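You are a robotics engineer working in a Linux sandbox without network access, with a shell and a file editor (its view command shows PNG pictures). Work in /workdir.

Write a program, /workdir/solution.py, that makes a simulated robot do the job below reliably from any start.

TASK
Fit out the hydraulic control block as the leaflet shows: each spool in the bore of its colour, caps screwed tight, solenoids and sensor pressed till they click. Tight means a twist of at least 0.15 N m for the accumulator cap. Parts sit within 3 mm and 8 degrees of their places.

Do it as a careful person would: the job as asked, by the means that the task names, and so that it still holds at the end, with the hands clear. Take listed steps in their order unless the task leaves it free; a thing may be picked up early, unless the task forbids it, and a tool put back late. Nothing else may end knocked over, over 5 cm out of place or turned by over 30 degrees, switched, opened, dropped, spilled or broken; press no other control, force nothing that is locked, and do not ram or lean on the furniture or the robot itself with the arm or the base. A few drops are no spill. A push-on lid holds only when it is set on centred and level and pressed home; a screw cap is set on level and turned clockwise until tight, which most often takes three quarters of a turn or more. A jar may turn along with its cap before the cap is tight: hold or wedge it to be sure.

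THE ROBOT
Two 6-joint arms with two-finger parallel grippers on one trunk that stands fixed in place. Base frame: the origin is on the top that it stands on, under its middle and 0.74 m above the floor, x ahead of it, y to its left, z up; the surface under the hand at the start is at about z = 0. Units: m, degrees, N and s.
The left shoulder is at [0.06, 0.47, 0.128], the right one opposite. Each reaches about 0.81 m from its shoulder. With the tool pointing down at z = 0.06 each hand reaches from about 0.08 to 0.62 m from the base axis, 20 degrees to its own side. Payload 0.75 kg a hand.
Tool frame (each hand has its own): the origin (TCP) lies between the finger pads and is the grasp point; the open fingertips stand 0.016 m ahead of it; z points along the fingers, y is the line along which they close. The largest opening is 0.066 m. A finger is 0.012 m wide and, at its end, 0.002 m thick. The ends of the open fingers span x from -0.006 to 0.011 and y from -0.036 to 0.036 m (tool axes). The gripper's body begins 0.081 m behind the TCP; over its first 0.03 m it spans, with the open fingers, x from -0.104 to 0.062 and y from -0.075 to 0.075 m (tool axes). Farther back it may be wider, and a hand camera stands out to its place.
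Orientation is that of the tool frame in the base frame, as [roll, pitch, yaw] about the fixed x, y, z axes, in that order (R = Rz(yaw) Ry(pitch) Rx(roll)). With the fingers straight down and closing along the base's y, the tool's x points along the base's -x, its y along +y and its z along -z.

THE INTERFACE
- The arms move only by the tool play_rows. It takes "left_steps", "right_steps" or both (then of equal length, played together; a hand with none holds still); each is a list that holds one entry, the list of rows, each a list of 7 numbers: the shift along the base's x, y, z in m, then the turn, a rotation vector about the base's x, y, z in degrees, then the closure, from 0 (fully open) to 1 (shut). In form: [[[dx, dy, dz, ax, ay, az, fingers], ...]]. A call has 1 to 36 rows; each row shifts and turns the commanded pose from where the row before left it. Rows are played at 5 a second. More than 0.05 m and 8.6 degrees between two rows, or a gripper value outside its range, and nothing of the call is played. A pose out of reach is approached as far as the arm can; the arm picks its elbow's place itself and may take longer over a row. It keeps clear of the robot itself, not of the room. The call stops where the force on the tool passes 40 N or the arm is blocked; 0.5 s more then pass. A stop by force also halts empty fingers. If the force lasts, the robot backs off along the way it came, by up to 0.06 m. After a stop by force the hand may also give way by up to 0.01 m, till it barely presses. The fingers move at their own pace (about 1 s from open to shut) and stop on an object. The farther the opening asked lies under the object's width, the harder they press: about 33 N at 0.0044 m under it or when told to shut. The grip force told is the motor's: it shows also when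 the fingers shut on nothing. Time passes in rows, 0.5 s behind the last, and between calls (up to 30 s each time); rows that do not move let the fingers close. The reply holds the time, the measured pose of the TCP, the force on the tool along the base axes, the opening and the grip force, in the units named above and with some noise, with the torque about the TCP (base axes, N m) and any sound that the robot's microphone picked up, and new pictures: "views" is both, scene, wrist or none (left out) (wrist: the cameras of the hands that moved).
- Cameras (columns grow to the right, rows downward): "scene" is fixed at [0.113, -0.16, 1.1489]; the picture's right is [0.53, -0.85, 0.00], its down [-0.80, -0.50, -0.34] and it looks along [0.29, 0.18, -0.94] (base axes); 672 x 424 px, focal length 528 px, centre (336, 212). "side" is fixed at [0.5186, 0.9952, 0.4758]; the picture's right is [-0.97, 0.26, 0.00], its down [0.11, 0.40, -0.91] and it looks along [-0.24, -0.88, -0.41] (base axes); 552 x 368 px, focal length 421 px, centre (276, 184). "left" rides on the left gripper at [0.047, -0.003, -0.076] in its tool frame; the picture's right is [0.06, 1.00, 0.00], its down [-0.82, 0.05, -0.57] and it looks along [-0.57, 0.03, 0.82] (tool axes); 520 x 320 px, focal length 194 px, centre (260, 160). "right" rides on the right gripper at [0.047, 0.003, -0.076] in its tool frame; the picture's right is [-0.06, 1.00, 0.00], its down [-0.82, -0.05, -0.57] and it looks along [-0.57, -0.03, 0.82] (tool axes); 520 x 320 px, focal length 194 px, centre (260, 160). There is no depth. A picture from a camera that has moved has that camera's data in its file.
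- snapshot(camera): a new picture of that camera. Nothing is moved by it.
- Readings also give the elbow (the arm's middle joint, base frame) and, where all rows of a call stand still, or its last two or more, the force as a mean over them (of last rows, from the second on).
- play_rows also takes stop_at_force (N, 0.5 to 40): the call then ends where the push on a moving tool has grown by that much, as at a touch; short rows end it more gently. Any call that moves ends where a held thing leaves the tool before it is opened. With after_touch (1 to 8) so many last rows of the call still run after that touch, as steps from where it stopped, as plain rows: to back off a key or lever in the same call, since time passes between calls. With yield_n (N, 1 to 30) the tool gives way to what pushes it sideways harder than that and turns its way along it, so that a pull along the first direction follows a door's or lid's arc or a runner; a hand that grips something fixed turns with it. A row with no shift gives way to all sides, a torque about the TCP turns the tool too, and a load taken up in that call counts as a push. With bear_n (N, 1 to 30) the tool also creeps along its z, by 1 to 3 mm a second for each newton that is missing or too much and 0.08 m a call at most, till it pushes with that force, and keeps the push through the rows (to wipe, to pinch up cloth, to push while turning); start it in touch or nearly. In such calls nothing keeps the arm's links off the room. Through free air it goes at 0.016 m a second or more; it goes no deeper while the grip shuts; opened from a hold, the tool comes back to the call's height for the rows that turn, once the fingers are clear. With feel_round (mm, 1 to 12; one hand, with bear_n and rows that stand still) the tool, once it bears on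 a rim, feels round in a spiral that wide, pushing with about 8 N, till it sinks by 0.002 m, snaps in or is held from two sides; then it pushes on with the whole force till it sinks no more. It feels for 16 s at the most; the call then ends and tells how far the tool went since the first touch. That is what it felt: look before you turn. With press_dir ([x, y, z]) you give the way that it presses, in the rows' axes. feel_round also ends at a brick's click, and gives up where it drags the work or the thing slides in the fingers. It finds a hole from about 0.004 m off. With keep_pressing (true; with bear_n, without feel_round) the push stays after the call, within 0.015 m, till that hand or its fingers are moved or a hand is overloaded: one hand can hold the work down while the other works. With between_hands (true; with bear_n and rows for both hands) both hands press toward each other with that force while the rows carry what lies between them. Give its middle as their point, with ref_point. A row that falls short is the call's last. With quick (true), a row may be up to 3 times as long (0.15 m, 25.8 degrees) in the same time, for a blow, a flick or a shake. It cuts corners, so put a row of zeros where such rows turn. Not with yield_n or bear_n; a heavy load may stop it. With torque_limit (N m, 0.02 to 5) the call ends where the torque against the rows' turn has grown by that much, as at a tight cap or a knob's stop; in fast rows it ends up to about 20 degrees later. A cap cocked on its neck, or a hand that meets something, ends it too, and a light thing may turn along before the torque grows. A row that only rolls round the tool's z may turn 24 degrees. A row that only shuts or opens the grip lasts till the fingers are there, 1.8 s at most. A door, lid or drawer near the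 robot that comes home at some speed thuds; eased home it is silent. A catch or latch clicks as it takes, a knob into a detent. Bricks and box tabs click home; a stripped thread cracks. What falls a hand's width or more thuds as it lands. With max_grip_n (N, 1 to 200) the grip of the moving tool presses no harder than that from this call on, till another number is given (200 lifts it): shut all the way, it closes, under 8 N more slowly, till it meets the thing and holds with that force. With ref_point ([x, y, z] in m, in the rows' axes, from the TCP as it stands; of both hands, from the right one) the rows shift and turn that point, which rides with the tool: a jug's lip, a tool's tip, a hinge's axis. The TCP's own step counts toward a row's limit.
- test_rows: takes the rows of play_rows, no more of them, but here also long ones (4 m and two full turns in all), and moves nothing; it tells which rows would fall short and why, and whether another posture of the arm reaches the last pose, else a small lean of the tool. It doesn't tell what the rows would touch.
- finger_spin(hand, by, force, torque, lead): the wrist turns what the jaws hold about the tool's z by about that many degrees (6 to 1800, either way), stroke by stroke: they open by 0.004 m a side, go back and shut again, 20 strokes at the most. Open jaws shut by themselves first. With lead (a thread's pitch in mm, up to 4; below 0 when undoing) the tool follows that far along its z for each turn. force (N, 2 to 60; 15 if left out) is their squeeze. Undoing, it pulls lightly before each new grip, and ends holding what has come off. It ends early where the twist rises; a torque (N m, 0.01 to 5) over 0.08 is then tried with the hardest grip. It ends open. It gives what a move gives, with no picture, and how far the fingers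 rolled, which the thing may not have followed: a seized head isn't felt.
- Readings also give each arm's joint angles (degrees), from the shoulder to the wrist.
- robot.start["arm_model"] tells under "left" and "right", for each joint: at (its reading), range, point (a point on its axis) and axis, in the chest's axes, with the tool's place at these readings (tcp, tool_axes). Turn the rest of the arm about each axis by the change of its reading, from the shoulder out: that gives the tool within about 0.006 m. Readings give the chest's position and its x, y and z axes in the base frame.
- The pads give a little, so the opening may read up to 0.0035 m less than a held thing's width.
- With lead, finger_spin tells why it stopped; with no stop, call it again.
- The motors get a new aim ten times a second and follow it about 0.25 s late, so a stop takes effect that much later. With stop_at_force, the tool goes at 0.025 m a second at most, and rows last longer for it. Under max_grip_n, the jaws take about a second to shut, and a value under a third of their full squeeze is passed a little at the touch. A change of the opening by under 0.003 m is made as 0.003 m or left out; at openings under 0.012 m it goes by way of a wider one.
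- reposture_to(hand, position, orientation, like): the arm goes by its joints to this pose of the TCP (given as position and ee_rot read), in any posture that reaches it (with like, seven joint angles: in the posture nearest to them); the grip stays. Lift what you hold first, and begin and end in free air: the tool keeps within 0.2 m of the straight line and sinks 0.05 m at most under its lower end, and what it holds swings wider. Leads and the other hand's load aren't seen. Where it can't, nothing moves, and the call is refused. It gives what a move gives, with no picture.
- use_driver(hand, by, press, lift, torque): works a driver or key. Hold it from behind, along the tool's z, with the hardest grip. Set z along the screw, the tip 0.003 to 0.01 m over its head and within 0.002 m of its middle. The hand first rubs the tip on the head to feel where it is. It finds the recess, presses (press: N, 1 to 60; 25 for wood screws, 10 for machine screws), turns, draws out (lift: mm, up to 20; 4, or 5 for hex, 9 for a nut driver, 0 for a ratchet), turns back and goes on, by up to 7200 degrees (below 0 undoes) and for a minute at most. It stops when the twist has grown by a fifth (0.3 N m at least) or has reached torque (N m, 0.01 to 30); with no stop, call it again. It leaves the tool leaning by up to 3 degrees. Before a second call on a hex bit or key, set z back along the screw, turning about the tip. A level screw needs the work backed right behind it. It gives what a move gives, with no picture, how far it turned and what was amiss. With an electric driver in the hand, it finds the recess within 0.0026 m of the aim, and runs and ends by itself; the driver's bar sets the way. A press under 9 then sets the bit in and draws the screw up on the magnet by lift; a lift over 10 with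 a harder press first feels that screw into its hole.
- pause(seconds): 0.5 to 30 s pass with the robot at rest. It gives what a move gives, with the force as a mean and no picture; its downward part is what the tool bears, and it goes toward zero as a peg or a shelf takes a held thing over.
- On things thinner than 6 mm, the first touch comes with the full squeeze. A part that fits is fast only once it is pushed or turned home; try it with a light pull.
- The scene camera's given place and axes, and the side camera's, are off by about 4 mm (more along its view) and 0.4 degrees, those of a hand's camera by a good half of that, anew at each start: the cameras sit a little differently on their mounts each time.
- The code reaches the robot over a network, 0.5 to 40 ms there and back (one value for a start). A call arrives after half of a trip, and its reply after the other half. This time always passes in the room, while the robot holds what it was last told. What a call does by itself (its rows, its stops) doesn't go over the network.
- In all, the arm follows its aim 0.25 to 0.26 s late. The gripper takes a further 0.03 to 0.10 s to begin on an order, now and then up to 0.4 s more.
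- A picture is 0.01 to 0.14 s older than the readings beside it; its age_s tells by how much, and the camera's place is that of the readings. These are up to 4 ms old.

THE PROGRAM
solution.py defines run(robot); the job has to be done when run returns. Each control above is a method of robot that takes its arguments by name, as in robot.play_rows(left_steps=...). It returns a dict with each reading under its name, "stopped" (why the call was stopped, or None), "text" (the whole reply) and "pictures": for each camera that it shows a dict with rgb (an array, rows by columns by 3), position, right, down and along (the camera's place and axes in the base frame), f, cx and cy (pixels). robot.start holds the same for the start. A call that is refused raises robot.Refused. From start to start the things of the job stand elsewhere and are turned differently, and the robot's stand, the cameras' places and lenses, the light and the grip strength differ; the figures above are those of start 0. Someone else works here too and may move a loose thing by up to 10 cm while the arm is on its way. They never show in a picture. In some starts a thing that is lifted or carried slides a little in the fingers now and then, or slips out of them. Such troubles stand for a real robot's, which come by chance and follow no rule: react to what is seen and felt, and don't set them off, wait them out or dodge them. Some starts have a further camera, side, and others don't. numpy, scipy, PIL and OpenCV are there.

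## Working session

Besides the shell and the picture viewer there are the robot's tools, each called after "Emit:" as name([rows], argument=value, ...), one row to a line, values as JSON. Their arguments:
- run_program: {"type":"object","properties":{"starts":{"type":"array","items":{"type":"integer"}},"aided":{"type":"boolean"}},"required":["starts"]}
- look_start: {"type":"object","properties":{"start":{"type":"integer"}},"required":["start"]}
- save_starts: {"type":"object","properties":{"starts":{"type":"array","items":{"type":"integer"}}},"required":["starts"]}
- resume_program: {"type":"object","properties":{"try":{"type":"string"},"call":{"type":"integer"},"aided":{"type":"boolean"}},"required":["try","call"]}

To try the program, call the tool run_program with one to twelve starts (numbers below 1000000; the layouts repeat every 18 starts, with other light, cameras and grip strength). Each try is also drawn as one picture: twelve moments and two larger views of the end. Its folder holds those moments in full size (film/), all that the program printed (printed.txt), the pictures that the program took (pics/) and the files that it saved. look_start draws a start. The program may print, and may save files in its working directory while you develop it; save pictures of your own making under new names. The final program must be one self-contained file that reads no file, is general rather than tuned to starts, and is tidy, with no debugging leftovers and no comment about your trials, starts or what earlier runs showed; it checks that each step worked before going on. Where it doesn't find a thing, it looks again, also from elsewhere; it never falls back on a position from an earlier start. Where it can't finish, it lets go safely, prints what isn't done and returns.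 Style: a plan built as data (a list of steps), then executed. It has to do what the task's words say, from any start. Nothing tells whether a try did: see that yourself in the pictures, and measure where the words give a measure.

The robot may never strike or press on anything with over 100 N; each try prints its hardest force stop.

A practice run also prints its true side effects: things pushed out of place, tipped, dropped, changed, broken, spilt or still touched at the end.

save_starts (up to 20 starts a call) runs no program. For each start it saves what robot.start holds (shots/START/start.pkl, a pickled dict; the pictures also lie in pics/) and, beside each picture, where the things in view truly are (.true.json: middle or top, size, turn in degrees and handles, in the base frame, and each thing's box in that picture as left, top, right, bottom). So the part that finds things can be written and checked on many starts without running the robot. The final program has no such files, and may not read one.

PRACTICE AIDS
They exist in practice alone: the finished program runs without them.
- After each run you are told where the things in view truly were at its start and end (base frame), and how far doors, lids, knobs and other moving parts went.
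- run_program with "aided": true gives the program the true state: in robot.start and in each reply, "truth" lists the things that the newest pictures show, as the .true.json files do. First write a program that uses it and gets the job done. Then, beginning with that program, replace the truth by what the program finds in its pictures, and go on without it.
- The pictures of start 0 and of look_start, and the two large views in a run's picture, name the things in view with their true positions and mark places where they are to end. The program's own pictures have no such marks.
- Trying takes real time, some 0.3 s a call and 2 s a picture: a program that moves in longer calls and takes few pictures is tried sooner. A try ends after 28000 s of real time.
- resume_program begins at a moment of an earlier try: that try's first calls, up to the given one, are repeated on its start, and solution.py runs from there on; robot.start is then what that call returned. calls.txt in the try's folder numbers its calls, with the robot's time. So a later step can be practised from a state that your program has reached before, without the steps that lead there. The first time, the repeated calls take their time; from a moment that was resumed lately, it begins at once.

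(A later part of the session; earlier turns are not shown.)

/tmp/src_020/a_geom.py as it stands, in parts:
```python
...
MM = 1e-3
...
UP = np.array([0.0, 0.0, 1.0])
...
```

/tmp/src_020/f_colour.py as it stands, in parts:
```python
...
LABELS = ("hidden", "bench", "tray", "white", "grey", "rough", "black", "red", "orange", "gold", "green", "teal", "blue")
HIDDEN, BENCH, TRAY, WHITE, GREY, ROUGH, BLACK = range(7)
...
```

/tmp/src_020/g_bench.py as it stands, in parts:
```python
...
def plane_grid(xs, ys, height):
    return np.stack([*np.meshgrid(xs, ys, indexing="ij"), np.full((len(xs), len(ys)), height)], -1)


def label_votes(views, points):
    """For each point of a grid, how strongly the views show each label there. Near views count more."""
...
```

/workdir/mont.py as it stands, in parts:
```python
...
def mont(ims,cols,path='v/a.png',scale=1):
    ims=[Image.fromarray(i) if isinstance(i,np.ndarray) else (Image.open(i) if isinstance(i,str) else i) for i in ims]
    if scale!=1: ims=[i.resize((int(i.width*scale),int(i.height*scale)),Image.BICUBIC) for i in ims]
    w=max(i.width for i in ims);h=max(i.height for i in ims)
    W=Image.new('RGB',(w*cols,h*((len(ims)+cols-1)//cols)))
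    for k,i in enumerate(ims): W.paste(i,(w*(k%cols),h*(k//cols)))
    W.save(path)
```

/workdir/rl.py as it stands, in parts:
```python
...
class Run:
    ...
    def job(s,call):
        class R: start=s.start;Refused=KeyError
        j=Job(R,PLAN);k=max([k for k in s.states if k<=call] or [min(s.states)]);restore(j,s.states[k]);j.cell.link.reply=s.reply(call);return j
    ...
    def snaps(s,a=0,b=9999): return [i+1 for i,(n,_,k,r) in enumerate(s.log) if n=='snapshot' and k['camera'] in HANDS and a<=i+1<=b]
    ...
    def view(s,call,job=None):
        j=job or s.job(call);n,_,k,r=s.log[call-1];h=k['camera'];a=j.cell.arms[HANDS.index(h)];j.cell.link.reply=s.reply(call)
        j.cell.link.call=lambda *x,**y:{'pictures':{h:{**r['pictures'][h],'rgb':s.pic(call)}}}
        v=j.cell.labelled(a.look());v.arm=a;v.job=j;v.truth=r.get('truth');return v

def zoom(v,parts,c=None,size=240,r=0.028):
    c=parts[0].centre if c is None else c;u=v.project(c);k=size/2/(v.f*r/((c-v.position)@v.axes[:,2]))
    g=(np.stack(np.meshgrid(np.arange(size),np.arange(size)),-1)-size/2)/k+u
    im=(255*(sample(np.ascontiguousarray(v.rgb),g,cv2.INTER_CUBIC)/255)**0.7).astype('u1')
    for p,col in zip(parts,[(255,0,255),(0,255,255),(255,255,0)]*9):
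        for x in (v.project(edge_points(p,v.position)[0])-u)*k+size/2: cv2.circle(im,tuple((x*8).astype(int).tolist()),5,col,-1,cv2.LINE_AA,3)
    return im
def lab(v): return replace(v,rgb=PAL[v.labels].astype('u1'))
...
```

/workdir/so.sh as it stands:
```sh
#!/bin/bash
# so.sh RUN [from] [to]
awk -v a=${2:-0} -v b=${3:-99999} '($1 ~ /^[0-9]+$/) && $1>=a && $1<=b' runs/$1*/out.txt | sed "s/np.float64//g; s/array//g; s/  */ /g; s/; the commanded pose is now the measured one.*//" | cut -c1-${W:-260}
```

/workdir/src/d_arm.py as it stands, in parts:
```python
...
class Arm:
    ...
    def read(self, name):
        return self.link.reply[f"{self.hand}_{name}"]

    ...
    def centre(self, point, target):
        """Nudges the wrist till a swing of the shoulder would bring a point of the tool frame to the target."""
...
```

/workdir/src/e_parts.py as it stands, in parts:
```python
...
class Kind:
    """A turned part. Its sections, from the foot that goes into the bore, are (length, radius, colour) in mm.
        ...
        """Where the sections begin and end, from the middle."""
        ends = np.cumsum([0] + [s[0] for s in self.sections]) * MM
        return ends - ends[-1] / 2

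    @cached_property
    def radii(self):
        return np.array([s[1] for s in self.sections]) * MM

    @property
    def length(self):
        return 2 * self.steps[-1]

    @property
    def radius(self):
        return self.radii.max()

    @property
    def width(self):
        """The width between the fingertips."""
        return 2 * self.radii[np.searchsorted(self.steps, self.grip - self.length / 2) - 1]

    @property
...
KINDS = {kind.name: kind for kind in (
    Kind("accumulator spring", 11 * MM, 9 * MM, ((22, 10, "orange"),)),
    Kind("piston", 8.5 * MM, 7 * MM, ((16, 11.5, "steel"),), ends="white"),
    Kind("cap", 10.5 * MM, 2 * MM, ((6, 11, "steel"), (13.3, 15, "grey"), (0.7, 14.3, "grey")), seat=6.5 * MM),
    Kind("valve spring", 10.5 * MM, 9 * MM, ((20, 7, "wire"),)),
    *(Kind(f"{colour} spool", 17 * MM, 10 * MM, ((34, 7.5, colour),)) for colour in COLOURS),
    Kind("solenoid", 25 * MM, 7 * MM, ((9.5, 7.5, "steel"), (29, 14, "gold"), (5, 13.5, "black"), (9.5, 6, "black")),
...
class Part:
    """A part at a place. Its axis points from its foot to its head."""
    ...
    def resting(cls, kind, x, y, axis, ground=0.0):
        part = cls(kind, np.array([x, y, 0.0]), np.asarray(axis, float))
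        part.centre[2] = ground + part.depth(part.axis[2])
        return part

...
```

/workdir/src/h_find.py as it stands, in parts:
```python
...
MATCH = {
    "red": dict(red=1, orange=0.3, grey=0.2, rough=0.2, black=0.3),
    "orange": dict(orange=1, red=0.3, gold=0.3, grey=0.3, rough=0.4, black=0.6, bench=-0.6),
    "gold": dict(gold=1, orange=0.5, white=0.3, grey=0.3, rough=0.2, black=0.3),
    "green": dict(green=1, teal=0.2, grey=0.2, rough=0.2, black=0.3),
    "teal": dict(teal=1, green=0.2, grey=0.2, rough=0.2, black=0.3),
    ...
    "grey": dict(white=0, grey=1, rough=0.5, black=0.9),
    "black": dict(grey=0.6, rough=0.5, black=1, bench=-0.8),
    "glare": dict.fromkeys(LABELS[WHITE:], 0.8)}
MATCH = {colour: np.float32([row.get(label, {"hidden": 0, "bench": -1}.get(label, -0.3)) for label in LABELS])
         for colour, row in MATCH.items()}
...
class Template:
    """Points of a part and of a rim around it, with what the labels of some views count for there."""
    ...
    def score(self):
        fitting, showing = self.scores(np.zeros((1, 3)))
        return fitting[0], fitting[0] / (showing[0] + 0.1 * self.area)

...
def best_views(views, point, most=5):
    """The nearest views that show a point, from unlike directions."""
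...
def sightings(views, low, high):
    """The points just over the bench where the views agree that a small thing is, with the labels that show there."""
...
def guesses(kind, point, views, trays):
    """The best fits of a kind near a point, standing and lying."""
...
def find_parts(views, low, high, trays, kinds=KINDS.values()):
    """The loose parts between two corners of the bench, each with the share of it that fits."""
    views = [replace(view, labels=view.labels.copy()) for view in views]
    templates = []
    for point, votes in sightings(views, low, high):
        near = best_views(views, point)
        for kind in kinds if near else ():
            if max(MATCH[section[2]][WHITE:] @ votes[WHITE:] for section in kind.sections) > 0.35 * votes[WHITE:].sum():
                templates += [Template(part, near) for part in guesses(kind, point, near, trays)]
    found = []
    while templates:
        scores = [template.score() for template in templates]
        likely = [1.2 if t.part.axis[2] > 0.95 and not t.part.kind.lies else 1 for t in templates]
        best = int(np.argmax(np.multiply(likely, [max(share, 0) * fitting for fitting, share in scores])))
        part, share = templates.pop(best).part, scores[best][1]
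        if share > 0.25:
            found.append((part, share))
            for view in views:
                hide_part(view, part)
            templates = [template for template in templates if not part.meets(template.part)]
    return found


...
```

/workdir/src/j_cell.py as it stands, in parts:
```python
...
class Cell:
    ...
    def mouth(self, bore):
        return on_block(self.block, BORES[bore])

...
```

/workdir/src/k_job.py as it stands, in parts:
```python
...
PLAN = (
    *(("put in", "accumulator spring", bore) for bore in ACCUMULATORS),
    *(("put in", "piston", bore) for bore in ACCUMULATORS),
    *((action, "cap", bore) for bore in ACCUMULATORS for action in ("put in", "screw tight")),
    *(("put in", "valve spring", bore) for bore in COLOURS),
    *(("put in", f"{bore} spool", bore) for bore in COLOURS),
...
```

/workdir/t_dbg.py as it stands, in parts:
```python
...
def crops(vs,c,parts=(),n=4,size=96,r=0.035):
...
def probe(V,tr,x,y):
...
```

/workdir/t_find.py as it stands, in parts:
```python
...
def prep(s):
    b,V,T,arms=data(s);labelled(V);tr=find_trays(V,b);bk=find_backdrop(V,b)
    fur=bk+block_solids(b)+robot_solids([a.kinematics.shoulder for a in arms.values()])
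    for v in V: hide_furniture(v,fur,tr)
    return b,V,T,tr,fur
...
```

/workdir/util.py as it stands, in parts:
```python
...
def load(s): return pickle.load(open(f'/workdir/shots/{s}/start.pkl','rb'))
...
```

```bash
cd /workdir && W=220 ./so.sh 022_start0 1093 1232; echo; W=220 ./so.sh 022_start2 915 1130
```

```text
1093 truth [('accumulator spring', [0.1, 0.6, -35.0], 0), ('accumulator piston', [1.1, 1.6, -16.0], 0)]
1093 == ('put in', 'cap', 'left accumulator') t2773 real3668
1093 plan ('left', ([513., 16., 9.]), -30.0, (1.1), None)
1099 found cap [513. 16. 9.] z1.00 s0.71
1099 plan ('left', ([513., 16., 9.]), -30.0, (1.2), None)
1105 grip: polish [-0.18 0.01 0.31] miss [ 1.11 -0.98 4.56] gap 0.0287
1107 ! play_rows {'stopped': 'stopped in row 19 (left hand): the held thing left the tool
1107 TROUBLE the left arm was stopped: stopped in row 19 (left hand): the held thing left the tool
1109 lost at [354.34 120.96 111.2 ]
1121 found gold spool [252. 23. 17.] z1.00 s0.85; valve spring [270. 143. 10.] z1.00 s0.85
1192 found solenoid [149. -64. 14.] z-0.00 s0.62; cap [ 521. -222. 9.] z1.00 s0.68; red spool [505. 416. 17.] z1.00 s0.89; solenoid [186. 67. 14.] z-0.00 s0.56; solenoid [ 503. -332. 14.] z-0.01 s0.56; strainer [ 469. -4
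1192 == ('put in', 'cap', 'left accumulator') t2958 real3917
1192 plan ('right', ([ 521., -222., 9.]), 10.0, (4.6), ([0.26, 0.08, 0.01]))
1196 found cap [ 520. -221. 10.] z1.00 s0.79
1196 plan ('right', ([ 520., -221., 10.]), 10.0, (4.6), ([0.26, 0.08, 0.01]))
1201 grip: polish [ 0.15 0.23 -1.02] miss [ 0.98 1.71 -2.33] gap 0.0289
1204 held [ 5.69 -0. 14.06] 10.0 -> [ 4.91 0. 13.92] 10.3 fit 33 
1207 plan ('left', ([260., 80., 10.]), -20.0, (0.3), None)
1212 found cap [261. 82. 10.] z1.00 s0.62
1212 plan ('left', ([261., 82., 10.]), -20.0, (0.3), None)
1217 grip: polish [-0.66 -0.22 -0.19] miss [ 0.01 -0.24 0.53] gap 0.0289
1220 held [ 1.86 -0. 16.34] -20.1 -> [ 1.93 0. 15.71] -20.1 fit 39 
1224 down 2.0 [-0.81 -1.09 2.22]
1225 down 2.0 [-1.51 -0.08 -2.37]
1228 truth [('accumulator spring', [0.7, 2.6, -35.0], 0), ('accumulator piston', [1.7, 1.6, -16.0], 0)]
1229 height ((0.0025), np.float32(35.808258))
1229 == ('screw tight', 'cap', 'left accumulator') t3076 real4047
1232 stroke [ 0.79 -0.05 2.44] 0.0289

 915 truth [('valve spring', [1.6, 2.2, -53.0], 0), ('gold spool', [0.6, 2.2, -26.0], 0)]
 915 == ('put in', 'solenoid', 'red') t2125 real3169
 915 plan ('right', ([ 451., -396., 14.]), -38.0, (3.5), None)
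 920 found solenoid [ 451. -397. 14.] z-0.00 s0.72
 920 plan ('right', ([ 451., -397., 14.]), -38.0, (3.5), None)
 925 grip: polish [ 0.21 0.42 -0.49] miss [-0.45 1.49 1.63] gap 0.027
 926 ! play_rows {'stopped': 'stopped in row 9 (right hand): the held thing left the tool
 926 TROUBLE the right arm was stopped: stopped in row 9 (right hand): the held thing left the tool
 928 lost at [ 450.91 -396.85 43.93]
 940 found solenoid [ 468. -394. 14.] z-0.01 s0.55; solenoid [ 358. -472. 15.] z-0.12 s0.47
 941 == ('put in', 'solenoid', 'red') t2188 real3235
 941 plan ('right', ([ 468., -394., 14.]), -38.0, (3.5), None)
 945 found solenoid [ 468. -398. 14.] z-0.01 s0.55
 945 plan ('right', ([ 468., -398., 14.]), -45.0, (4.7), None)
 951 grip: polish [ 0.07 2.37 -0.48] miss [ 0.72 -0.99 -1.71] gap 0.0269
 952 ! play_rows {'stopped': 'stopped in row 10 (right hand): the held thing left the tool
 952 TROUBLE the right arm was stopped: stopped in row 10 (right hand): the held thing left the tool
 954 lost at [ 470.14 -398.18 44.93]
 966 found solenoid [ 464. -399. 14.] z-0.00 s0.59; solenoid [ 355. -471. 15.] z-0.01 s0.48
 967 == ('put in', 'solenoid', 'red') t2250 real3298
 967 plan ('right', ([ 464., -399., 14.]), -38.0, (3.7), None)
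 971 found solenoid [ 465. -399. 14.] z-0.03 s0.71
 971 plan ('right', ([ 465., -399., 14.]), -45.0, (3.8), None)
 976 grip: polish [-0. -0.05 -0.3 ] miss [-0.03 -0.59 -2.02] gap 0.027
 979 held [ 0.72 -0. 10.98] -43.4 -> [-0.08 0. 12.82] -42.8 fit 44 true [ 1.23 0.75 11.6 ] tilt 0 (mine 1)
 983 down 7.0 [-0.41 0.77 -6.34]
 986 truth [('red spool', [0.3, 2.2, -26.0], 0), ('valve spring', [0.3, 2.2, -53.0], 0), ('shift solenoid', [0.3, 2.2, 20.0], 0)]
 987 height ((-0.0035), np.float32(52.314526))
 987 == ('press home', 'solenoid', 'red') t2293 real3346
 996 ! play_rows {'heard': 'snap'}
 996 press 10 left -0.0 [ 1.22 1.31 -0.08] [2.4, -3.0, 16.1]
 997 == ('put in', 'solenoid', 'green') t2319 real3377
 997 plan ('right', ([ 169., -194., 14.]), -52.0, (4.0), None)
1003 found solenoid [ 169. -195. 13.] z-0.02 s0.70
1003 plan ('right', ([ 169., -195., 13.]), -52.0, (4.1), None)
1008 grip: polish [0.31 0.7 0.51] miss [ 0.6 0.83 -2.08] gap 0.027
1011 held [ 0.74 0. 10.03] -50.6 -> [ 0.18 -0.16 10.64] -50.9 fit 38 true [-4.27 44.69 48.6 ] tilt 0 (mine 0)
1016 down 7.0 [ 0.59 0.22 -3.39]
1017 down 7.0 [-0.35 -0.05 -7.11]
1020 truth [('green spool', [0.4, 2.2, -26.0], 0), ('valve spring', [1.4, 2.2, -53.0], 0)]
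1021 height ((-0.0035), np.float32(55.076157))
1021 == ('press home', 'solenoid', 'green') t2376 real3461
1028 press 10 right -0.0 [ -0.99 -2.07 -12.86] [-9.0, -11.2, -5.5]
1029 press 15 right -0.0 [ -1.08 -3.46 -24.52] [-7.8, -10.1, -4.1]
1030 press 20 right -0.0 [ -2.32 -3.51 -33.44] [-4.8, -5.5, -2.8]
1031 press 26 right -0.0 [ -3.85 -6.34 -35.52] [-8.9, -11.6, -0.2]
1032 press 33 right -0.0 [ -3.8 -5.7 -38.14] [-2.6, -5.0, 9.0]
1033 TROUBLE the solenoid didn't click
1035 == ('press home', 'solenoid', 'green') t2421 real3552
1043 press 10 right -0.0 [ -0.93 -2.25 -17.81] [-6.1, -7.8, -4.1]
1044 press 15 right -0.0 [ -0.51 -3.51 -25.22] [-2.0, -4.4, -1.1]
1045 press 20 right -0.0 [ -2.15 -4.48 -38.77] [0.0, 0.1, -1.7]
1046 press 26 right -0.0 [ -2.56 -6.2 -43.26] [-7.1, -10.8, -3.5]
1047 press 33 right -0.0 [ -2.82 -5.56 -45.42] [1.4, 3.0, 7.9]
1048 TROUBLE the solenoid didn't click
1050 == ('press home', 'solenoid', 'green') t2466 real3610
1058 press 10 right -0.0 [ 0.41 -2.77 -15.94] [-5.9, -9.6, -4.3]
1059 press 15 right -0.0 [ -0.1 -3.58 -28.19] [-5.5, -7.9, -4.0]
1060 press 20 right -0.0 [ -1.19 -4.02 -33.42] [-8.2, -10.6, -3.9]
1061 press 26 right -0.0 [ -2.96 -6.78 -44.96] [-2.4, -4.5, -2.1]
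1062 press 33 right -0.0 [ -2.18 -5.03 -45.34] [-1.3, -1.3, 3.8]
1063 TROUBLE the solenoid didn't click
1065 == ('press home', 'solenoid', 'green') t2510 real3661
1073 press 10 right -0.0 [ 0.57 -3.24 -19.58] [-5.1, -7.1, -2.8]
1074 press 15 right -0.0 [ -0.13 -4.93 -28.74] [-5.0, -8.9, -3.9]
1075 press 20 right -0.0 [ -0.68 -4.36 -35.58] [-6.5, -9.3, -3.6]
1076 press 26 right -0.0 [ -1.73 -6.29 -45.16] [-0.9, -1.5, -0.9]
1077 press 33 right -0.0 [ -2.57 -7.06 -45.02] [-6.0, -7.5, 4.5]
1078 TROUBLE the solenoid didn't click
1080 == ('press home', 'solenoid', 'green') t2554 real3714
1088 press 10 right -0.0 [ 0.94 -3.12 -18.65] [0.1, 1.1, -0.6]
1089 press 15 right -0.0 [ 0.95 -3.65 -27.98] [0.2, -0.6, -1.0]
1090 press 20 right -0.0 [ -0.9 -6.61 -39.78] [-1.9, -2.8, -2.1]
1091 press 26 right -0.0 [ -2.41 -7.4 -44.98] [-4.4, -6.2, -2.2]
1092 press 33 right -0.0 [ -1.45 -5.55 -45.36] [3.5, 5.3, 7.0]
1093 TROUBLE the solenoid didn't click
1093 Traceback (most recent call last):
```

```bash
cd /workdir && W=330 ./so.sh 022_start0 218 470 | grep -v "down\|held" | head -50
```

```text
 218 truth [('accumulator spring', [0.7, 2.6, -35.0], 0), ('accumulator piston', [1.7, 1.6, -16.0], 0)]
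 218 == ('put in', 'piston', 'right accumulator') t465 real845
 218 plan ('left', ([138., 284., 8.]), -10.0, (2.4), None)
 223 found piston [138. 284. 7.] z1.00 s0.65
 223 plan ('left', ([138., 284., 7.]), -10.0, (2.4), None)
 228 grip: polish [-0.03 -0.1 -0.01] miss [-0.86 -0.35 -1.17] gap 0.0217
 236 STUCK 0.0217
 249 STUCK 0.0217
 262 STUCK 0.0217
 309 TROUBLE the piston didn't go into its bore
 317 == ('put in', 'piston', 'right accumulator') t648 real1114
 317 plan ('right', ([240., -40., 8.]), -0.0, (1.0), None)
 323 found strainer [248. -41. 9.] z-0.01 s0.28
 333 found solenoid [185. 66. 14.] z-0.00 s0.59; gold spool [252. 24. 17.] z1.00 s0.83; solenoid [149. -64. 14.] z0.00 s0.62; piston [241. -40. 8.] z1.00 s0.74; valve spring [ 379. -156. 8.] z0.03 s0.42
 333 plan ('right', ([241., -40., 8.]), -0.0, (1.0), None)
 337 found strainer [247. -33. 10.] z-0.00 s0.27
 348 found solenoid [186. 67. 14.] z-0.01 s0.58; solenoid [150. -64. 14.] z0.00 s0.63; gold spool [252. 23. 17.] z1.00 s0.84; piston [241. -40. 8.] z1.00 s0.74
 348 plan ('right', ([241., -40., 8.]), -0.0, (1.0), None)
 352 found strainer [248. -40. 9.] z-0.01 s0.29
 363 found solenoid [186. 67. 14.] z-0.00 s0.58; gold spool [252. 24. 17.] z1.00 s0.84; piston [241. -39. 8.] z1.00 s0.74; solenoid [149. -65. 14.] z0.00 s0.61; valve spring [ 375. -164. 7.] z0.01 s0.34
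 363 plan ('right', ([241., -39., 8.]), -0.0, (1.0), None)
 367 found 
 378 found solenoid [186. 67. 14.] z-0.01 s0.58; gold spool [252. 24. 17.] z1.00 s0.84; piston [241. -40. 7.] z1.00 s0.74; solenoid [150. -64. 14.] z0.01 s0.61
 378 plan ('right', ([241., -40., 7.]), -0.0, (1.0), None)
 382 found strainer [248. -40. 10.] z-0.02 s0.25
 393 found solenoid [186. 66. 14.] z0.00 s0.59; gold spool [252. 24. 17.] z1.00 s0.85; solenoid [150. -64. 14.] z0.01 s0.62; piston [241. -40. 8.] z1.00 s0.74
 393 plan ('right', ([241., -40., 8.]), -0.0, (1.0), None)
 397 found 
 408 found solenoid [186. 67. 14.] z-0.01 s0.60; solenoid [150. -64. 14.] z0.01 s0.63; piston [241. -40. 8.] z1.00 s0.74; gold spool [252. 24. 17.] z1.00 s0.84
 408 plan ('right', ([241., -40., 8.]), -0.0, (1.0), None)
 412 found 
 423 found solenoid [186. 67. 14.] z-0.01 s0.58; solenoid [150. -64. 14.] z0.01 s0.61; piston [241. -39. 8.] z1.00 s0.75; gold spool [252. 24. 17.] z1.00 s0.83
 423 plan ('right', ([241., -39., 8.]), -0.0, (1.0), None)
 427 found strainer [249. -41. 10.] z-0.02 s0.28
 438 found solenoid [186. 66. 14.] z-0.01 s0.61; piston [241. -40. 8.] z1.00 s0.75; gold spool [252. 24. 17.] z1.00 s0.84; solenoid [150. -64. 14.] z0.01 s0.61
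 438 plan ('right', ([241., -40., 8.]), -0.0, (1.0), None)
 442 found 
 453 found solenoid [186. 67. 14.] z-0.01 s0.59; solenoid [150. -64. 14.] z0.01 s0.62; gold spool [252. 24. 17.] z1.00 s0.84; piston [241. -40. 7.] z1.00 s0.74
 453 plan ('right', ([241., -40., 7.]), -0.0, (1.0), None)
 457 found strainer [246. -33. 10.] z-0.02 s0.26
 468 found solenoid [186. 67. 14.] z-0.00 s0.58; solenoid [149. -64. 14.] z0.00 s0.62; piston [241. -40. 7.] z1.00 s0.75; gold spool [252. 24. 17.] z1.00 s0.84
 468 TROUBLE no piston was found that a hand can take
 469 == ('put in', 'piston', 'right accumulator') t1071 real1613
 469 plan ('right', ([241., -40., 7.]), -0.0, (1.0), None)
```

```bash
cd /workdir && cat > t2.py <<'E'
exec(open('rl.py').read())
r=Run('022_start0');j=r.job(318);S=r.snaps(318,323);V=[r.view(c,j) for c in S];print(S)
c=np.array([.241,-.04,.008]);lo,hi=c[:2]-.045,c[:2]+.045
for p,v in sightings(V,lo,hi): print(p*1e3,(v/v.sum()*100).round(),len(best_views(V,p)))
p=Part.resting(KINDS['piston'],*c[:2],UP)
print(Template(p,V).score())
for g in guesses(KINDS['piston'],c,V,j.cell.trays): print(g.centre,g.axis,Template(g,V).score())
points = plane_grid(*(np.arange(a - 0.05, b + 0.05, 2 * MM) for a, b in zip(lo, hi)), 10 * MM)
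votes = cv2.GaussianBlur(label_votes(V, points), (0, 0), 1.5)
share = votes[..., WHITE:].sum(-1) / (votes.sum(-1) + 0.1)
nb = cv2.morphologyEx(np.uint8(votes[..., BENCH] < 0.4 * votes.sum(-1)), cv2.MORPH_OPEN, np.ones((35, 35)))
g=lambda a:cv2.resize(np.dstack([np.uint8(255*a)]*3),(320,320),interpolation=0)
mont([V[0].rgb,lab(V[0]).rgb,V[1].rgb,lab(V[1]).rgb,np.hstack([g(share)[:,:260],g(nb)[:,:260]])],3)
E
python3 t2.py
```

```text
[321, 323]
[240. -39.  10.] [ 0.  3.  0. 90.  4.  3.  0.  0.  0.  0.  0.  0.  0.] 2
(np.float64(421.13111681030523), np.float64(0.7032490716713258))
[ 0.24 -0.04  0.01] [-0.02  0.01  1.  ] (np.float64(426.0887171459644), np.float64(0.711527794602503))
```

View /workdir/v/a.png

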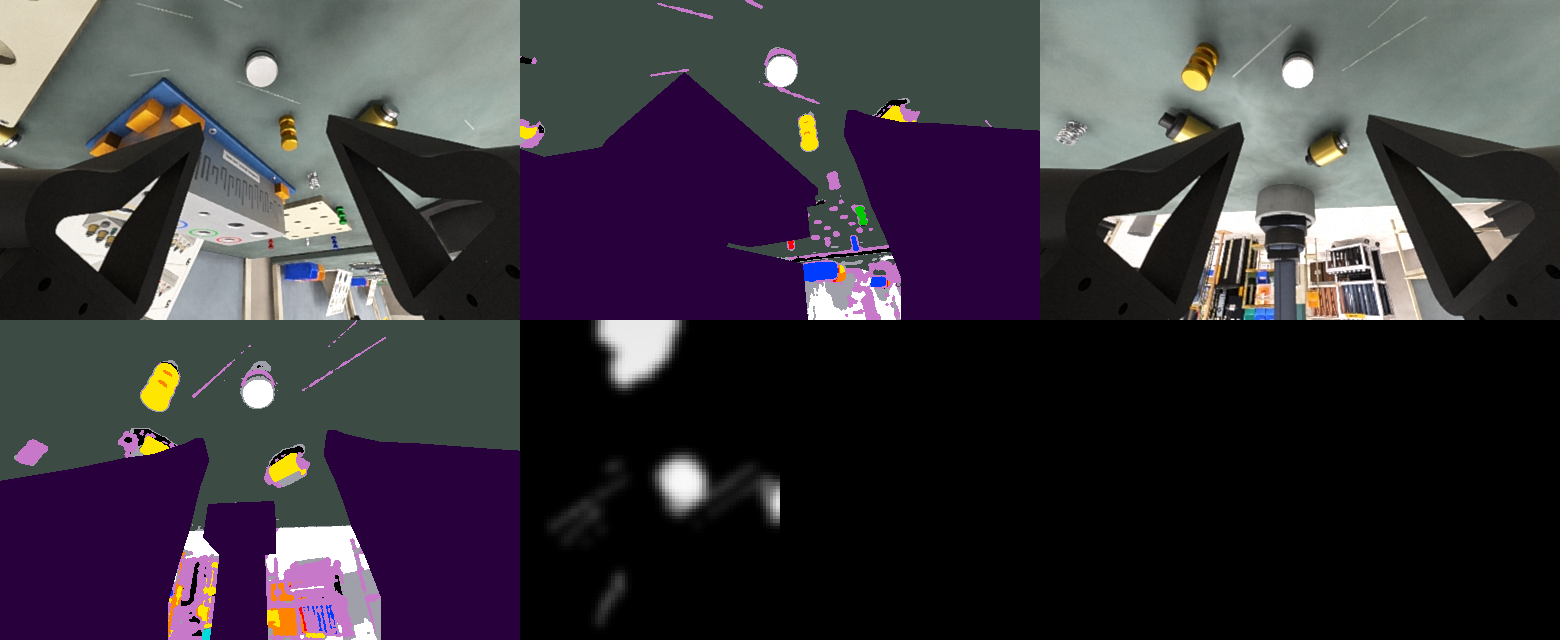

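```bash
cd /workdir && python3 - <<'E'
import re
p='src/e_parts.py';s=open(p).read()
s=s.replace('''    @property
    def reversible(self):''','''    @property
    def colours(self):
        return [section[2] for section in self.sections] + [self.ends] * (self.ends is not None)

    @property
    def reversible(self):''')
s=s.replace('''Kind("accumulator spring", 11 * MM, 9 * MM,''','''Kind("accumulator spring", 13.5 * MM, 10 * MM,''')
s=s.replace('''Kind("piston", 8.5 * MM, 7 * MM,''','''Kind("piston", 11 * MM, 9 * MM,''')
s=s.replace('''Kind("cap", 10.5 * MM, 2 * MM, ((6, 11, "steel"), (13.3, 15, "grey"), (0.7, 14.3, "grey")), seat=6.5 * MM),''',
'''Kind("cap", 11.5 * MM, 2 * MM, ((6, 11, "steel"), (13.3, 15, "grey"), (0.7, 14.3, "grey")), seat=6.5 * MM, ends="pale"),''')
s=s.replace('''Kind("valve spring", 10.5 * MM, 9 * MM,''','''Kind("valve spring", 12.5 * MM, 10 * MM,''')
s=s.replace('''spool", 17 * MM, 10 * MM''','''spool", 18 * MM, 11 * MM''')
open(p,'w').write(s)
p='src/h_find.py';s=open(p).read()
s=s.replace('''    "black": dict(grey=0.6''','''    "pale": dict(white=0.75, grey=1, rough=0.5, black=0.9),
    "black": dict(grey=0.6''')
s=s.replace('''max(MATCH[section[2]][WHITE:] @ votes[WHITE:] for section in kind.sections)''','''max(MATCH[colour][WHITE:] @ votes[WHITE:] for colour in kind.colours)''')
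open(p,'w').write(s)
E
cat > t_find2.py <<'E'
exec(open('rl.py').read())
from collections import Counter
WANT=Counter(s[1] for s in PLAN if s[0]=='put in')
def survey(name):
    r=Run(name);k=min(r.states);j=r.job(k);V=[r.view(c,j) for c in r.snaps(0,k)];return r,j,V
if __name__=='__main__':
  for s in sys.argv[2:]:
    r,j,V=survey(f'{sys.argv[1]}_start{s}');t=time.time();F=find_parts(V,*j.cell.bench,j.cell.trays);c=Counter(p.kind.name for p,_ in F)
    print(s,'%.0fs'%(time.time()-t),'missing',dict(WANT-c),'extra',dict(c-WANT))
    print('    ','; '.join('%s %s z%.1f s%.2f'%(p.kind.name[:7],(p.centre[:2]*1e3).round(),p.axis[2],sh) for p,sh in F if sh<0.5 or p.kind.name in('cap','piston','strainer') or c[p.kind.name]>WANT[p.kind.name]))
E
cat par.sh; (python3 t_find2.py 022 0 1 2 3 > o1.txt & python3 t_find2.py 022 4 5 6 7 > o2.txt; wait); cat o1.txt o2.txt; ./par.sh t_find.py "9 10" "13 16"
```

```text
#!/bin/bash
# par.sh script "args1" "args2"
export OMP_NUM_THREADS=1 OPENBLAS_NUM_THREADS=1
python3 $1 $2 > o1.txt 2>&1 & python3 $1 $3 > o2.txt 2>&1; wait; cat o1.txt o2.txt
0 39s missing {} extra {'strainer': 1, 'valve spring': 1}
     straine [ 469. -399.] z1.0 s0.72; cap [ 522. -222.] z-1.0 s0.68; piston [251. 510.] z1.0 s0.75; cap [514.  16.] z-1.0 s0.69; piston [138. 284.] z1.0 s0.73; valve s [430. 516.] z1.0 s0.86; valve s [270. 144.] z1.0 s0.84; valve s [617. 271.] z1.0 s0.82; valve s [191. 186.] z1.0 s0.79; valve s [371. 303.] z-0.0 s0.27; straine [577. -79.] z-0.0 s0.26
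1 43s missing {} extra {'valve spring': 11}
     cap [ 280. -104.] z1.0 s0.64; cap [ 507. -122.] z-1.0 s0.68; piston [146. 270.] z1.0 s0.76; piston [347. 139.] z1.0 s0.74; straine [ 519. -255.] z1.0 s0.66; valve s [602. 334.] z1.0 s0.81; valve s [532. 106.] z1.0 s0.81; valve s [264. 133.] z1.0 s0.83; valve s [207. 262.] z1.0 s0.87; valve s [ 318. -255.] z1.0 s0.39; valve s [ 441. -371.] z-0.1 s0.34; valve s [ 298. -396.] z1.0 s0.35; valve s [ 459. -396.] z1.0 s0.32; valve s [ 440. -314.] z0.9 s0.34; valve s [ 437. -200.] z0.7 s0.31; valve s [ 297. -176.] z1.0 s0.26; valve s [626. 162.] z1.0 s0.32; valve s [ 385. -254.] z-0.1 s0.26; valve s [ 573. -235.] z0.0 s0.45; valve s [ 581. -174.] z-0.0 s0.33
2 37s missing {} extra {'cap': 1, 'valve spring': 3}
     cap [ 123. -343.] z1.0 s0.83; cap [ 460. -281.] z1.0 s0.65; straine [ 413. -205.] z1.0 s0.70; piston [146. -15.] z1.0 s0.70; piston [345. 100.] z1.0 s0.68; valve s [474. 114.] z1.0 s0.81; valve s [210. -37.] z1.0 s0.83; valve s [433. 278.] z1.0 s0.82; valve s [ 77. 236.] z1.0 s0.75; cap [ 562. -502.] z1.0 s0.58; valve s [322. 259.] z-0.0 s0.41; valve s [319. 202.] z-0.7 s0.36; valve s [400. 346.] z0.0 s0.27
3 39s missing {} extra {'solenoid': 1, 'strainer': 1}
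     cap [207. -28.] z1.0 s0.73; cap [226.  57.] z1.0 s0.70; solenoi [175. -91.] z-0.0 s0.61; solenoi [500.   4.] z0.0 s0.67; straine [507. 190.] z1.0 s0.72; piston [256. 435.] z1.0 s0.77; piston [193. 167.] z1.0 s0.73; solenoi [ 480. -215.] z-0.0 s0.51; solenoi [ 362. -323.] z-0.0 s0.45; straine [593.  66.] z0.0 s0.38; solenoi [ 656. -509.] z-0.0 s0.33
4 32s missing {} extra {'cap': 1, 'strainer': 1}
     cap [447.  17.] z1.0 s0.77; piston [210.  27.] z1.0 s0.72; straine [ 180. -176.] z1.0 s0.66; cap [ 375. -188.] z-1.0 s0.63; piston [387. 428.] z1.0 s0.64; cap [ 564. -488.] z1.0 s0.64; straine [522. 119.] z-0.0 s0.27
5 25s missing {} extra {}
     cap [114. -27.] z1.0 s0.77; cap [ 502. -287.] z1.0 s0.64; piston [176.  18.] z1.0 s0.71; straine [ 442. -236.] z1.0 s0.66; piston [446. 143.] z1.0 s0.67
6 25s missing {} extra {'strainer': 3, 'valve spring': 7}
     cap [ 243. -155.] z1.0 s0.64; straine [ 557. -317.] z1.0 s0.68; cap [ 156. -318.] z1.0 s0.61; piston [224. 174.] z1.0 s0.72; valve s [467. 414.] z1.0 s0.83; valve s [502. 336.] z1.0 s0.80; valve s [229. -30.] z1.0 s0.80; solenoi [ 310. -431.] z-0.0 s0.42; piston [573.   7.] z1.0 s0.52; valve s [297. 429.] z1.0 s0.73; valve s [372. 310.] z-0.0 s0.43; valve s [372. 368.] z-0.1 s0.35; valve s [616. 293.] z-0.0 s0.58; valve s [615. 233.] z-0.0 s0.58; valve s [371. 253.] z-0.0 s0.30; straine [610. -13.] z-0.0 s0.35; straine [613.  72.] z-0.0 s0.34; valve s [619. 321.] z-0.0 s0.46; valve s [611. 124.] z-0.0 s0.40; straine [614. 146.] z-0.0 s0.30
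7 23s missing {'sensor': 1} extra {'strainer': 4, 'valve spring': 1}
     cap [334. 162.] z1.0 s0.75; cap [367.  89.] z-1.0 s0.71; piston [ 51. 222.] z1.0 s0.70; straine [77. 11.] z1.0 s0.64; piston [273. 285.] z1.0 s0.67; valve s [354. 501.] z1.0 s0.84; valve s [263. 610.] z1.0 s0.84; valve s [ 95. 307.] z1.0 s0.83; valve s [125. 233.] z1.0 s0.83; solenoi [ 225. -304.] z-0.0 s0.43; straine [432. 229.] z0.0 s0.33; straine [418.  53.] z-0.0 s0.28; straine [423. 103.] z0.0 s0.33; straine [425. 156.] z1.0 s0.26; valve s [416.  27.] z0.0 s0.29
9 21 27s
  rms [0.56 0.62 0.69] 16  solenoid-> d[-1.  0. -1.] a26(z0.24/0.16) [ 0.22 -0.24] s0.51
   rest: solenoi [ 0.48 -0.38] z-0.0 s0.62; cap [ 0.49 -0.29] z1.0 s0.71; cap [ 0.32 -0.19] z1.0 s0.68; sensor [ 0.43 -0.23] z-0.0 s0.72; straine [0.54 0.14] z1.0 s0.38
10 23 31s
  rms [0.85 0.92 1.  ] 16  valve spring-> d[ 1.  0. -3.] a88(z1.00/0.04) [0.33 0.46] s0.62; solenoid-> d[ 0. -1.  0.] a90(z0.00/0.01) [ 0.36 -0.29] s0.63
   rest: cap [0.4  0.08] z-1.0 s0.73; sensor [0.15 0.07] z-0.0 s0.79; cap [ 0.11 -0.13] z1.0 s0.62; valve s [0.13 0.17] z1.0 s0.87; valve s [ 0.21 -0.11] z1.0 s0.28; cap [0.47 0.43] z-0.1 s0.37; piston [0.46 0.28] z0.0 s0.31
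13 26 26s
  rms [0.43 0.52 0.46] 16  
   rest: cap [ 0.22 -0.03] z1.0 s0.72; cap [ 0.5  -0.12] z1.0 s0.68; cap [0.07 0.33] z1.0 s0.52; solenoi [ 0.44 -0.32] z-0.2 s0.42; straine [ 0.06 -0.35] z0.0 s0.55; straine [0.01 0.06] z-0.0 s0.60; cap [-0.01  0.3 ] z1.0 s0.37; cap [0.02 0.3 ] z0.0 s0.33; straine [ 0.64 -0.53] z0.0 s0.46; straine [ 0.69 -0.52] z-0.0 s0.33
16 21 22s
  rms [0.38 0.48 0.72] 16  solenoid-> d[ 0.  1. -1.] a40(z-0.31/-0.19) [ 0.47 -0.47] s0.58
   rest: cap [ 0.5  -0.32] z1.0 s0.68; cap [ 0.22 -0.14] z1.0 s0.67; solenoi [ 0.57 -0.32] z0.0 s0.56; sensor [ 0.16 -0.21] z-0.0 s0.82; valve s [0.61 0.18] z0.0 s0.41
```

```bash
cd /workdir && grep -m1 "found" runs/022_start7/out.txt | tr ';' '\n' | grep -i "sensor"; cat > t2.py <<'E'
exec(open('t_find2.py').read().split("if __name__")[0])
ims=[]
for s,L in {2:[(.562,-.502)],4:[(.564,-.488)],6:[(.615,.233),(.573,.007)],1:[(.44,-.314)]}.items():
    r,j,V=survey(f'022_start{s}')
    for x,y in L: ims+=crops(best_views(V,np.array([x,y,.01])),np.array([x,y,.01]),r=0.06)
b,V,T,tr,fur=prep(13)
for x,y in [(.07,.33),(.06,-.35),(.01,.06),(.64,-.53)]: ims+=crops(best_views(V,np.array([x,y,.01])),np.array([x,y,.01]),r=0.06)
r,j,V=survey('022_start7');T=[]
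for f in glob.glob('shots/7/pics/*.true.json'): T+=[t for t in json.load(open(f))['things'] if 'sensor' in t['name']]
for n,_,k,rr in r.log: T+=[t for t in rr.get('truth') or [] if 'sensor' in t['name']]
print(T[:1])
if T: ims+=probe(V,j.cell.trays,*T[0]['centre'][:2])
mont(ims,16)
E
python3 t2.py; python3 - <<'E'
import json,glob,collections
c=collections.Counter()
for s in range(18):
    seen={}
    for f in glob.glob(f'/workdir/shots/{s}/pics/*.true.json'):
        for t in json.load(open(f))['things']: seen[tuple(t['centre'])]=t
    for t in seen.values(): c[t['name'].split()[-1] if 'spool' in t['name'] else t['name'],round(t.get('tilt',0)/10)*10]+=1
print(sorted(c.items()))
E
```

```text
[]
[(('accumulator cap', 0), 1), (('accumulator piston', 0), 35), (('accumulator piston', 30), 1), (('accumulator spring', 0), 36), (('oil strainer', 0), 18), (('shift solenoid', 80), 2), (('shift solenoid', 90), 53), (('shift solenoid', 110), 2), (('spool', 0), 72), (('valve spring', 0), 68)]
```

View /workdir/v/a.png

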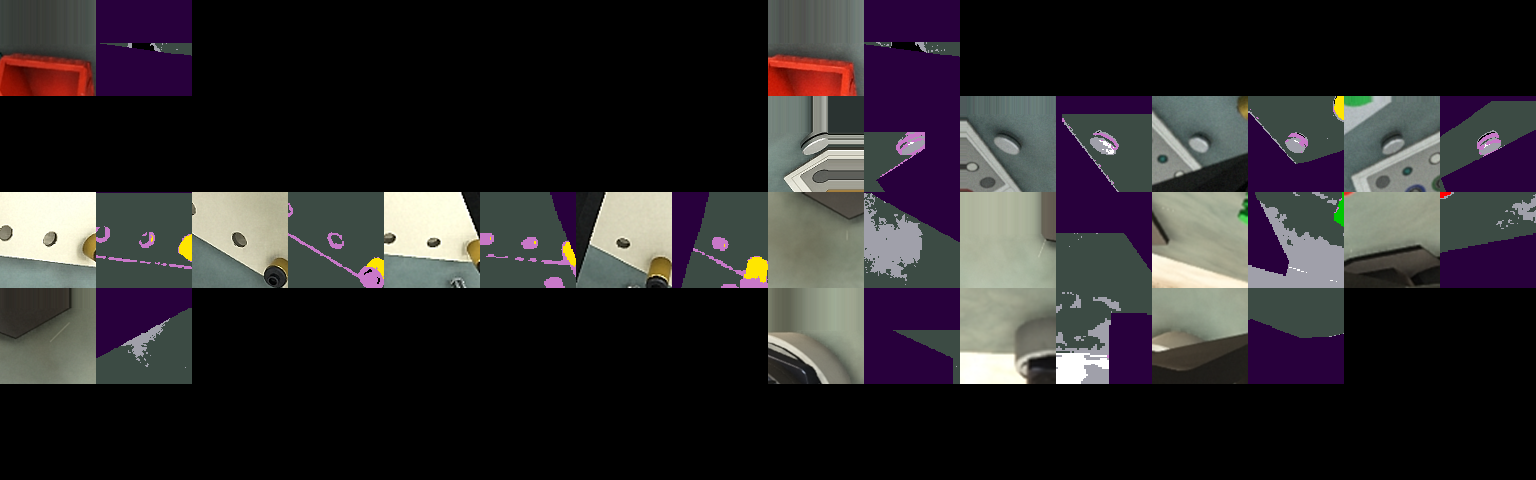

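```bash
cd /workdir && cat > t2.py <<'E'
exec(open('t_find2.py').read().split("if __name__")[0])
r,j,V=survey('022_start7')
pts=plane_grid(np.arange(-0.05,0.7,0.002),np.arange(-0.7,0.7,0.002),0.008)
votes=label_votes(V,pts);im=PAL[votes.argmax(-1)][::-1,::-1]
t=votes[...,LABELS.index('teal')];i=np.unravel_index(t.argmax(),t.shape);print(pts[i],t.max(),j.cell.block)
c=probe(V,j.cell.trays,*pts[i][:2])
sc=np.array(Image.open('shots/7/pics/'+[f for f in __import__('os').listdir('shots/7/pics') if f.endswith('scene.png')][0]).convert('RGB'))
mont([im,sc,np.hstack(c[:6])],2)
E
python3 t2.py
```

```text
[ 0.37 -0.33  0.01] 5.4604487 [0.23 0.15 0.01]
(np.float64(0.3700000000000004), np.float64(-0.3259999999999996)) [ 0.36 -0.32  0.01] [ 0  3  0  0  0 13  0  0  0 42  9 32  0]
     sensor z0.0 f518 s0.80; gold spool z0.0 f164 s0.28
```

View /workdir/v/a.png

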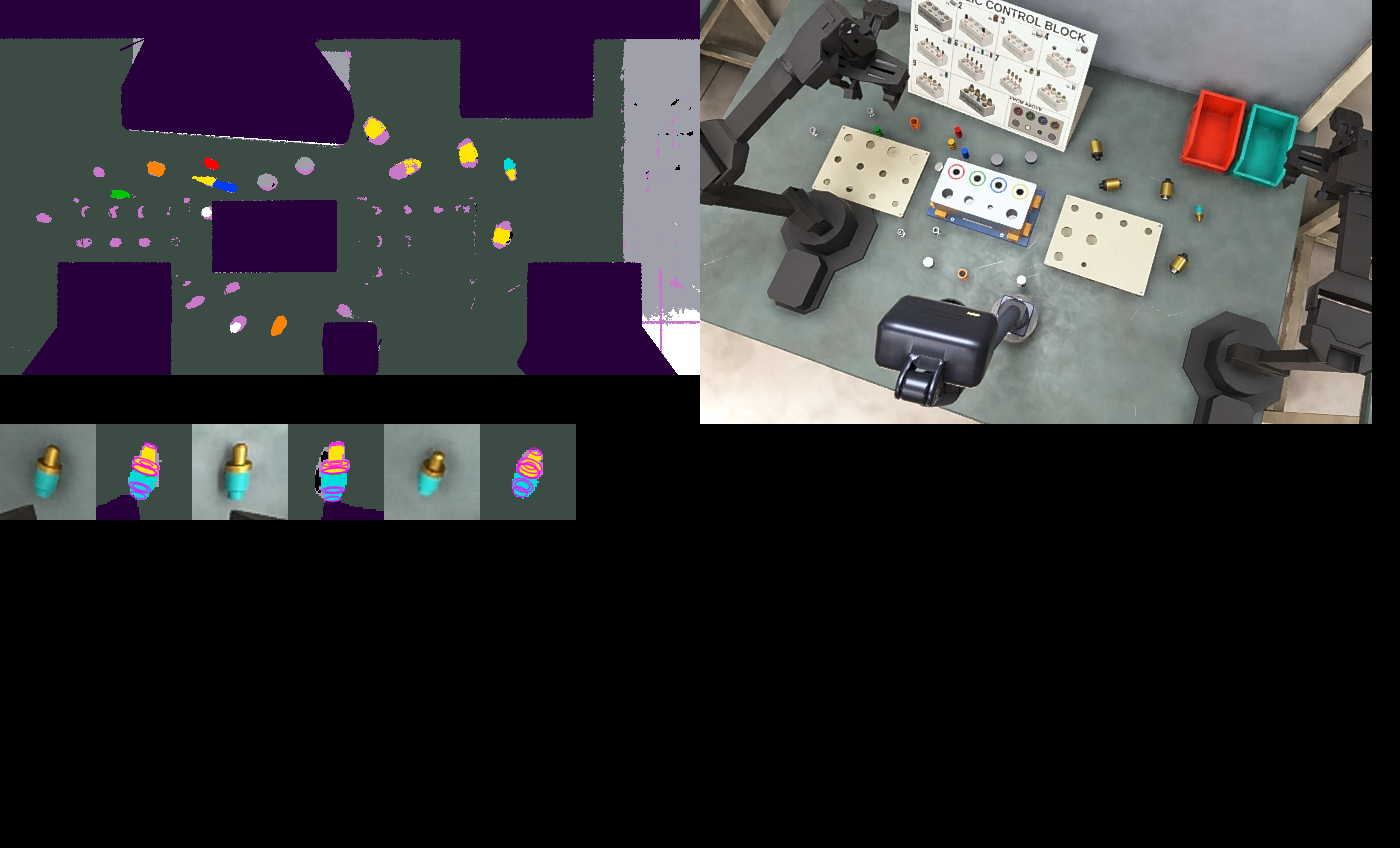

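```bash
cd /workdir && python3 - <<'E'
p='src/h_find.py';s=open(p).read()
s=s.replace('''if max(MATCH[colour][WHITE:] @ votes[WHITE:] for colour in kind.colours) > 0.35 * votes[WHITE:].sum():''',
'''if np.max([MATCH[colour] for colour in kind.colours], 0)[WHITE:] @ votes[WHITE:] > 0.4 * votes[WHITE:].sum():''')
open(p,'w').write(s)
E
cat > t2.py <<'E'
exec(open('rl.py').read())
ims=[]
for s in (2,7):
    r=Run(f'022_start{s}');L=open(r.dir+'/out.txt').read().splitlines();step=None;n=0
    for l in L:
        w=l.split()
        if len(w)>1 and w[1]=='==': step=eval(l[l.index('('):l.index(')')+1])
        if len(w)>1 and w[1]=='truth' and step[0]=='put in' and n<18:
            c=int(w[0]);v=r.view(c);m=v.job.cell.mouth(step[2]);ims.append(zoom(v,[],m,170,0.04));n+=1
    ims+=[np.zeros((170,170,3),'u1')]*(18-n)
mont(ims,9)
E
python3 t2.py
```

```text
(no output)
```

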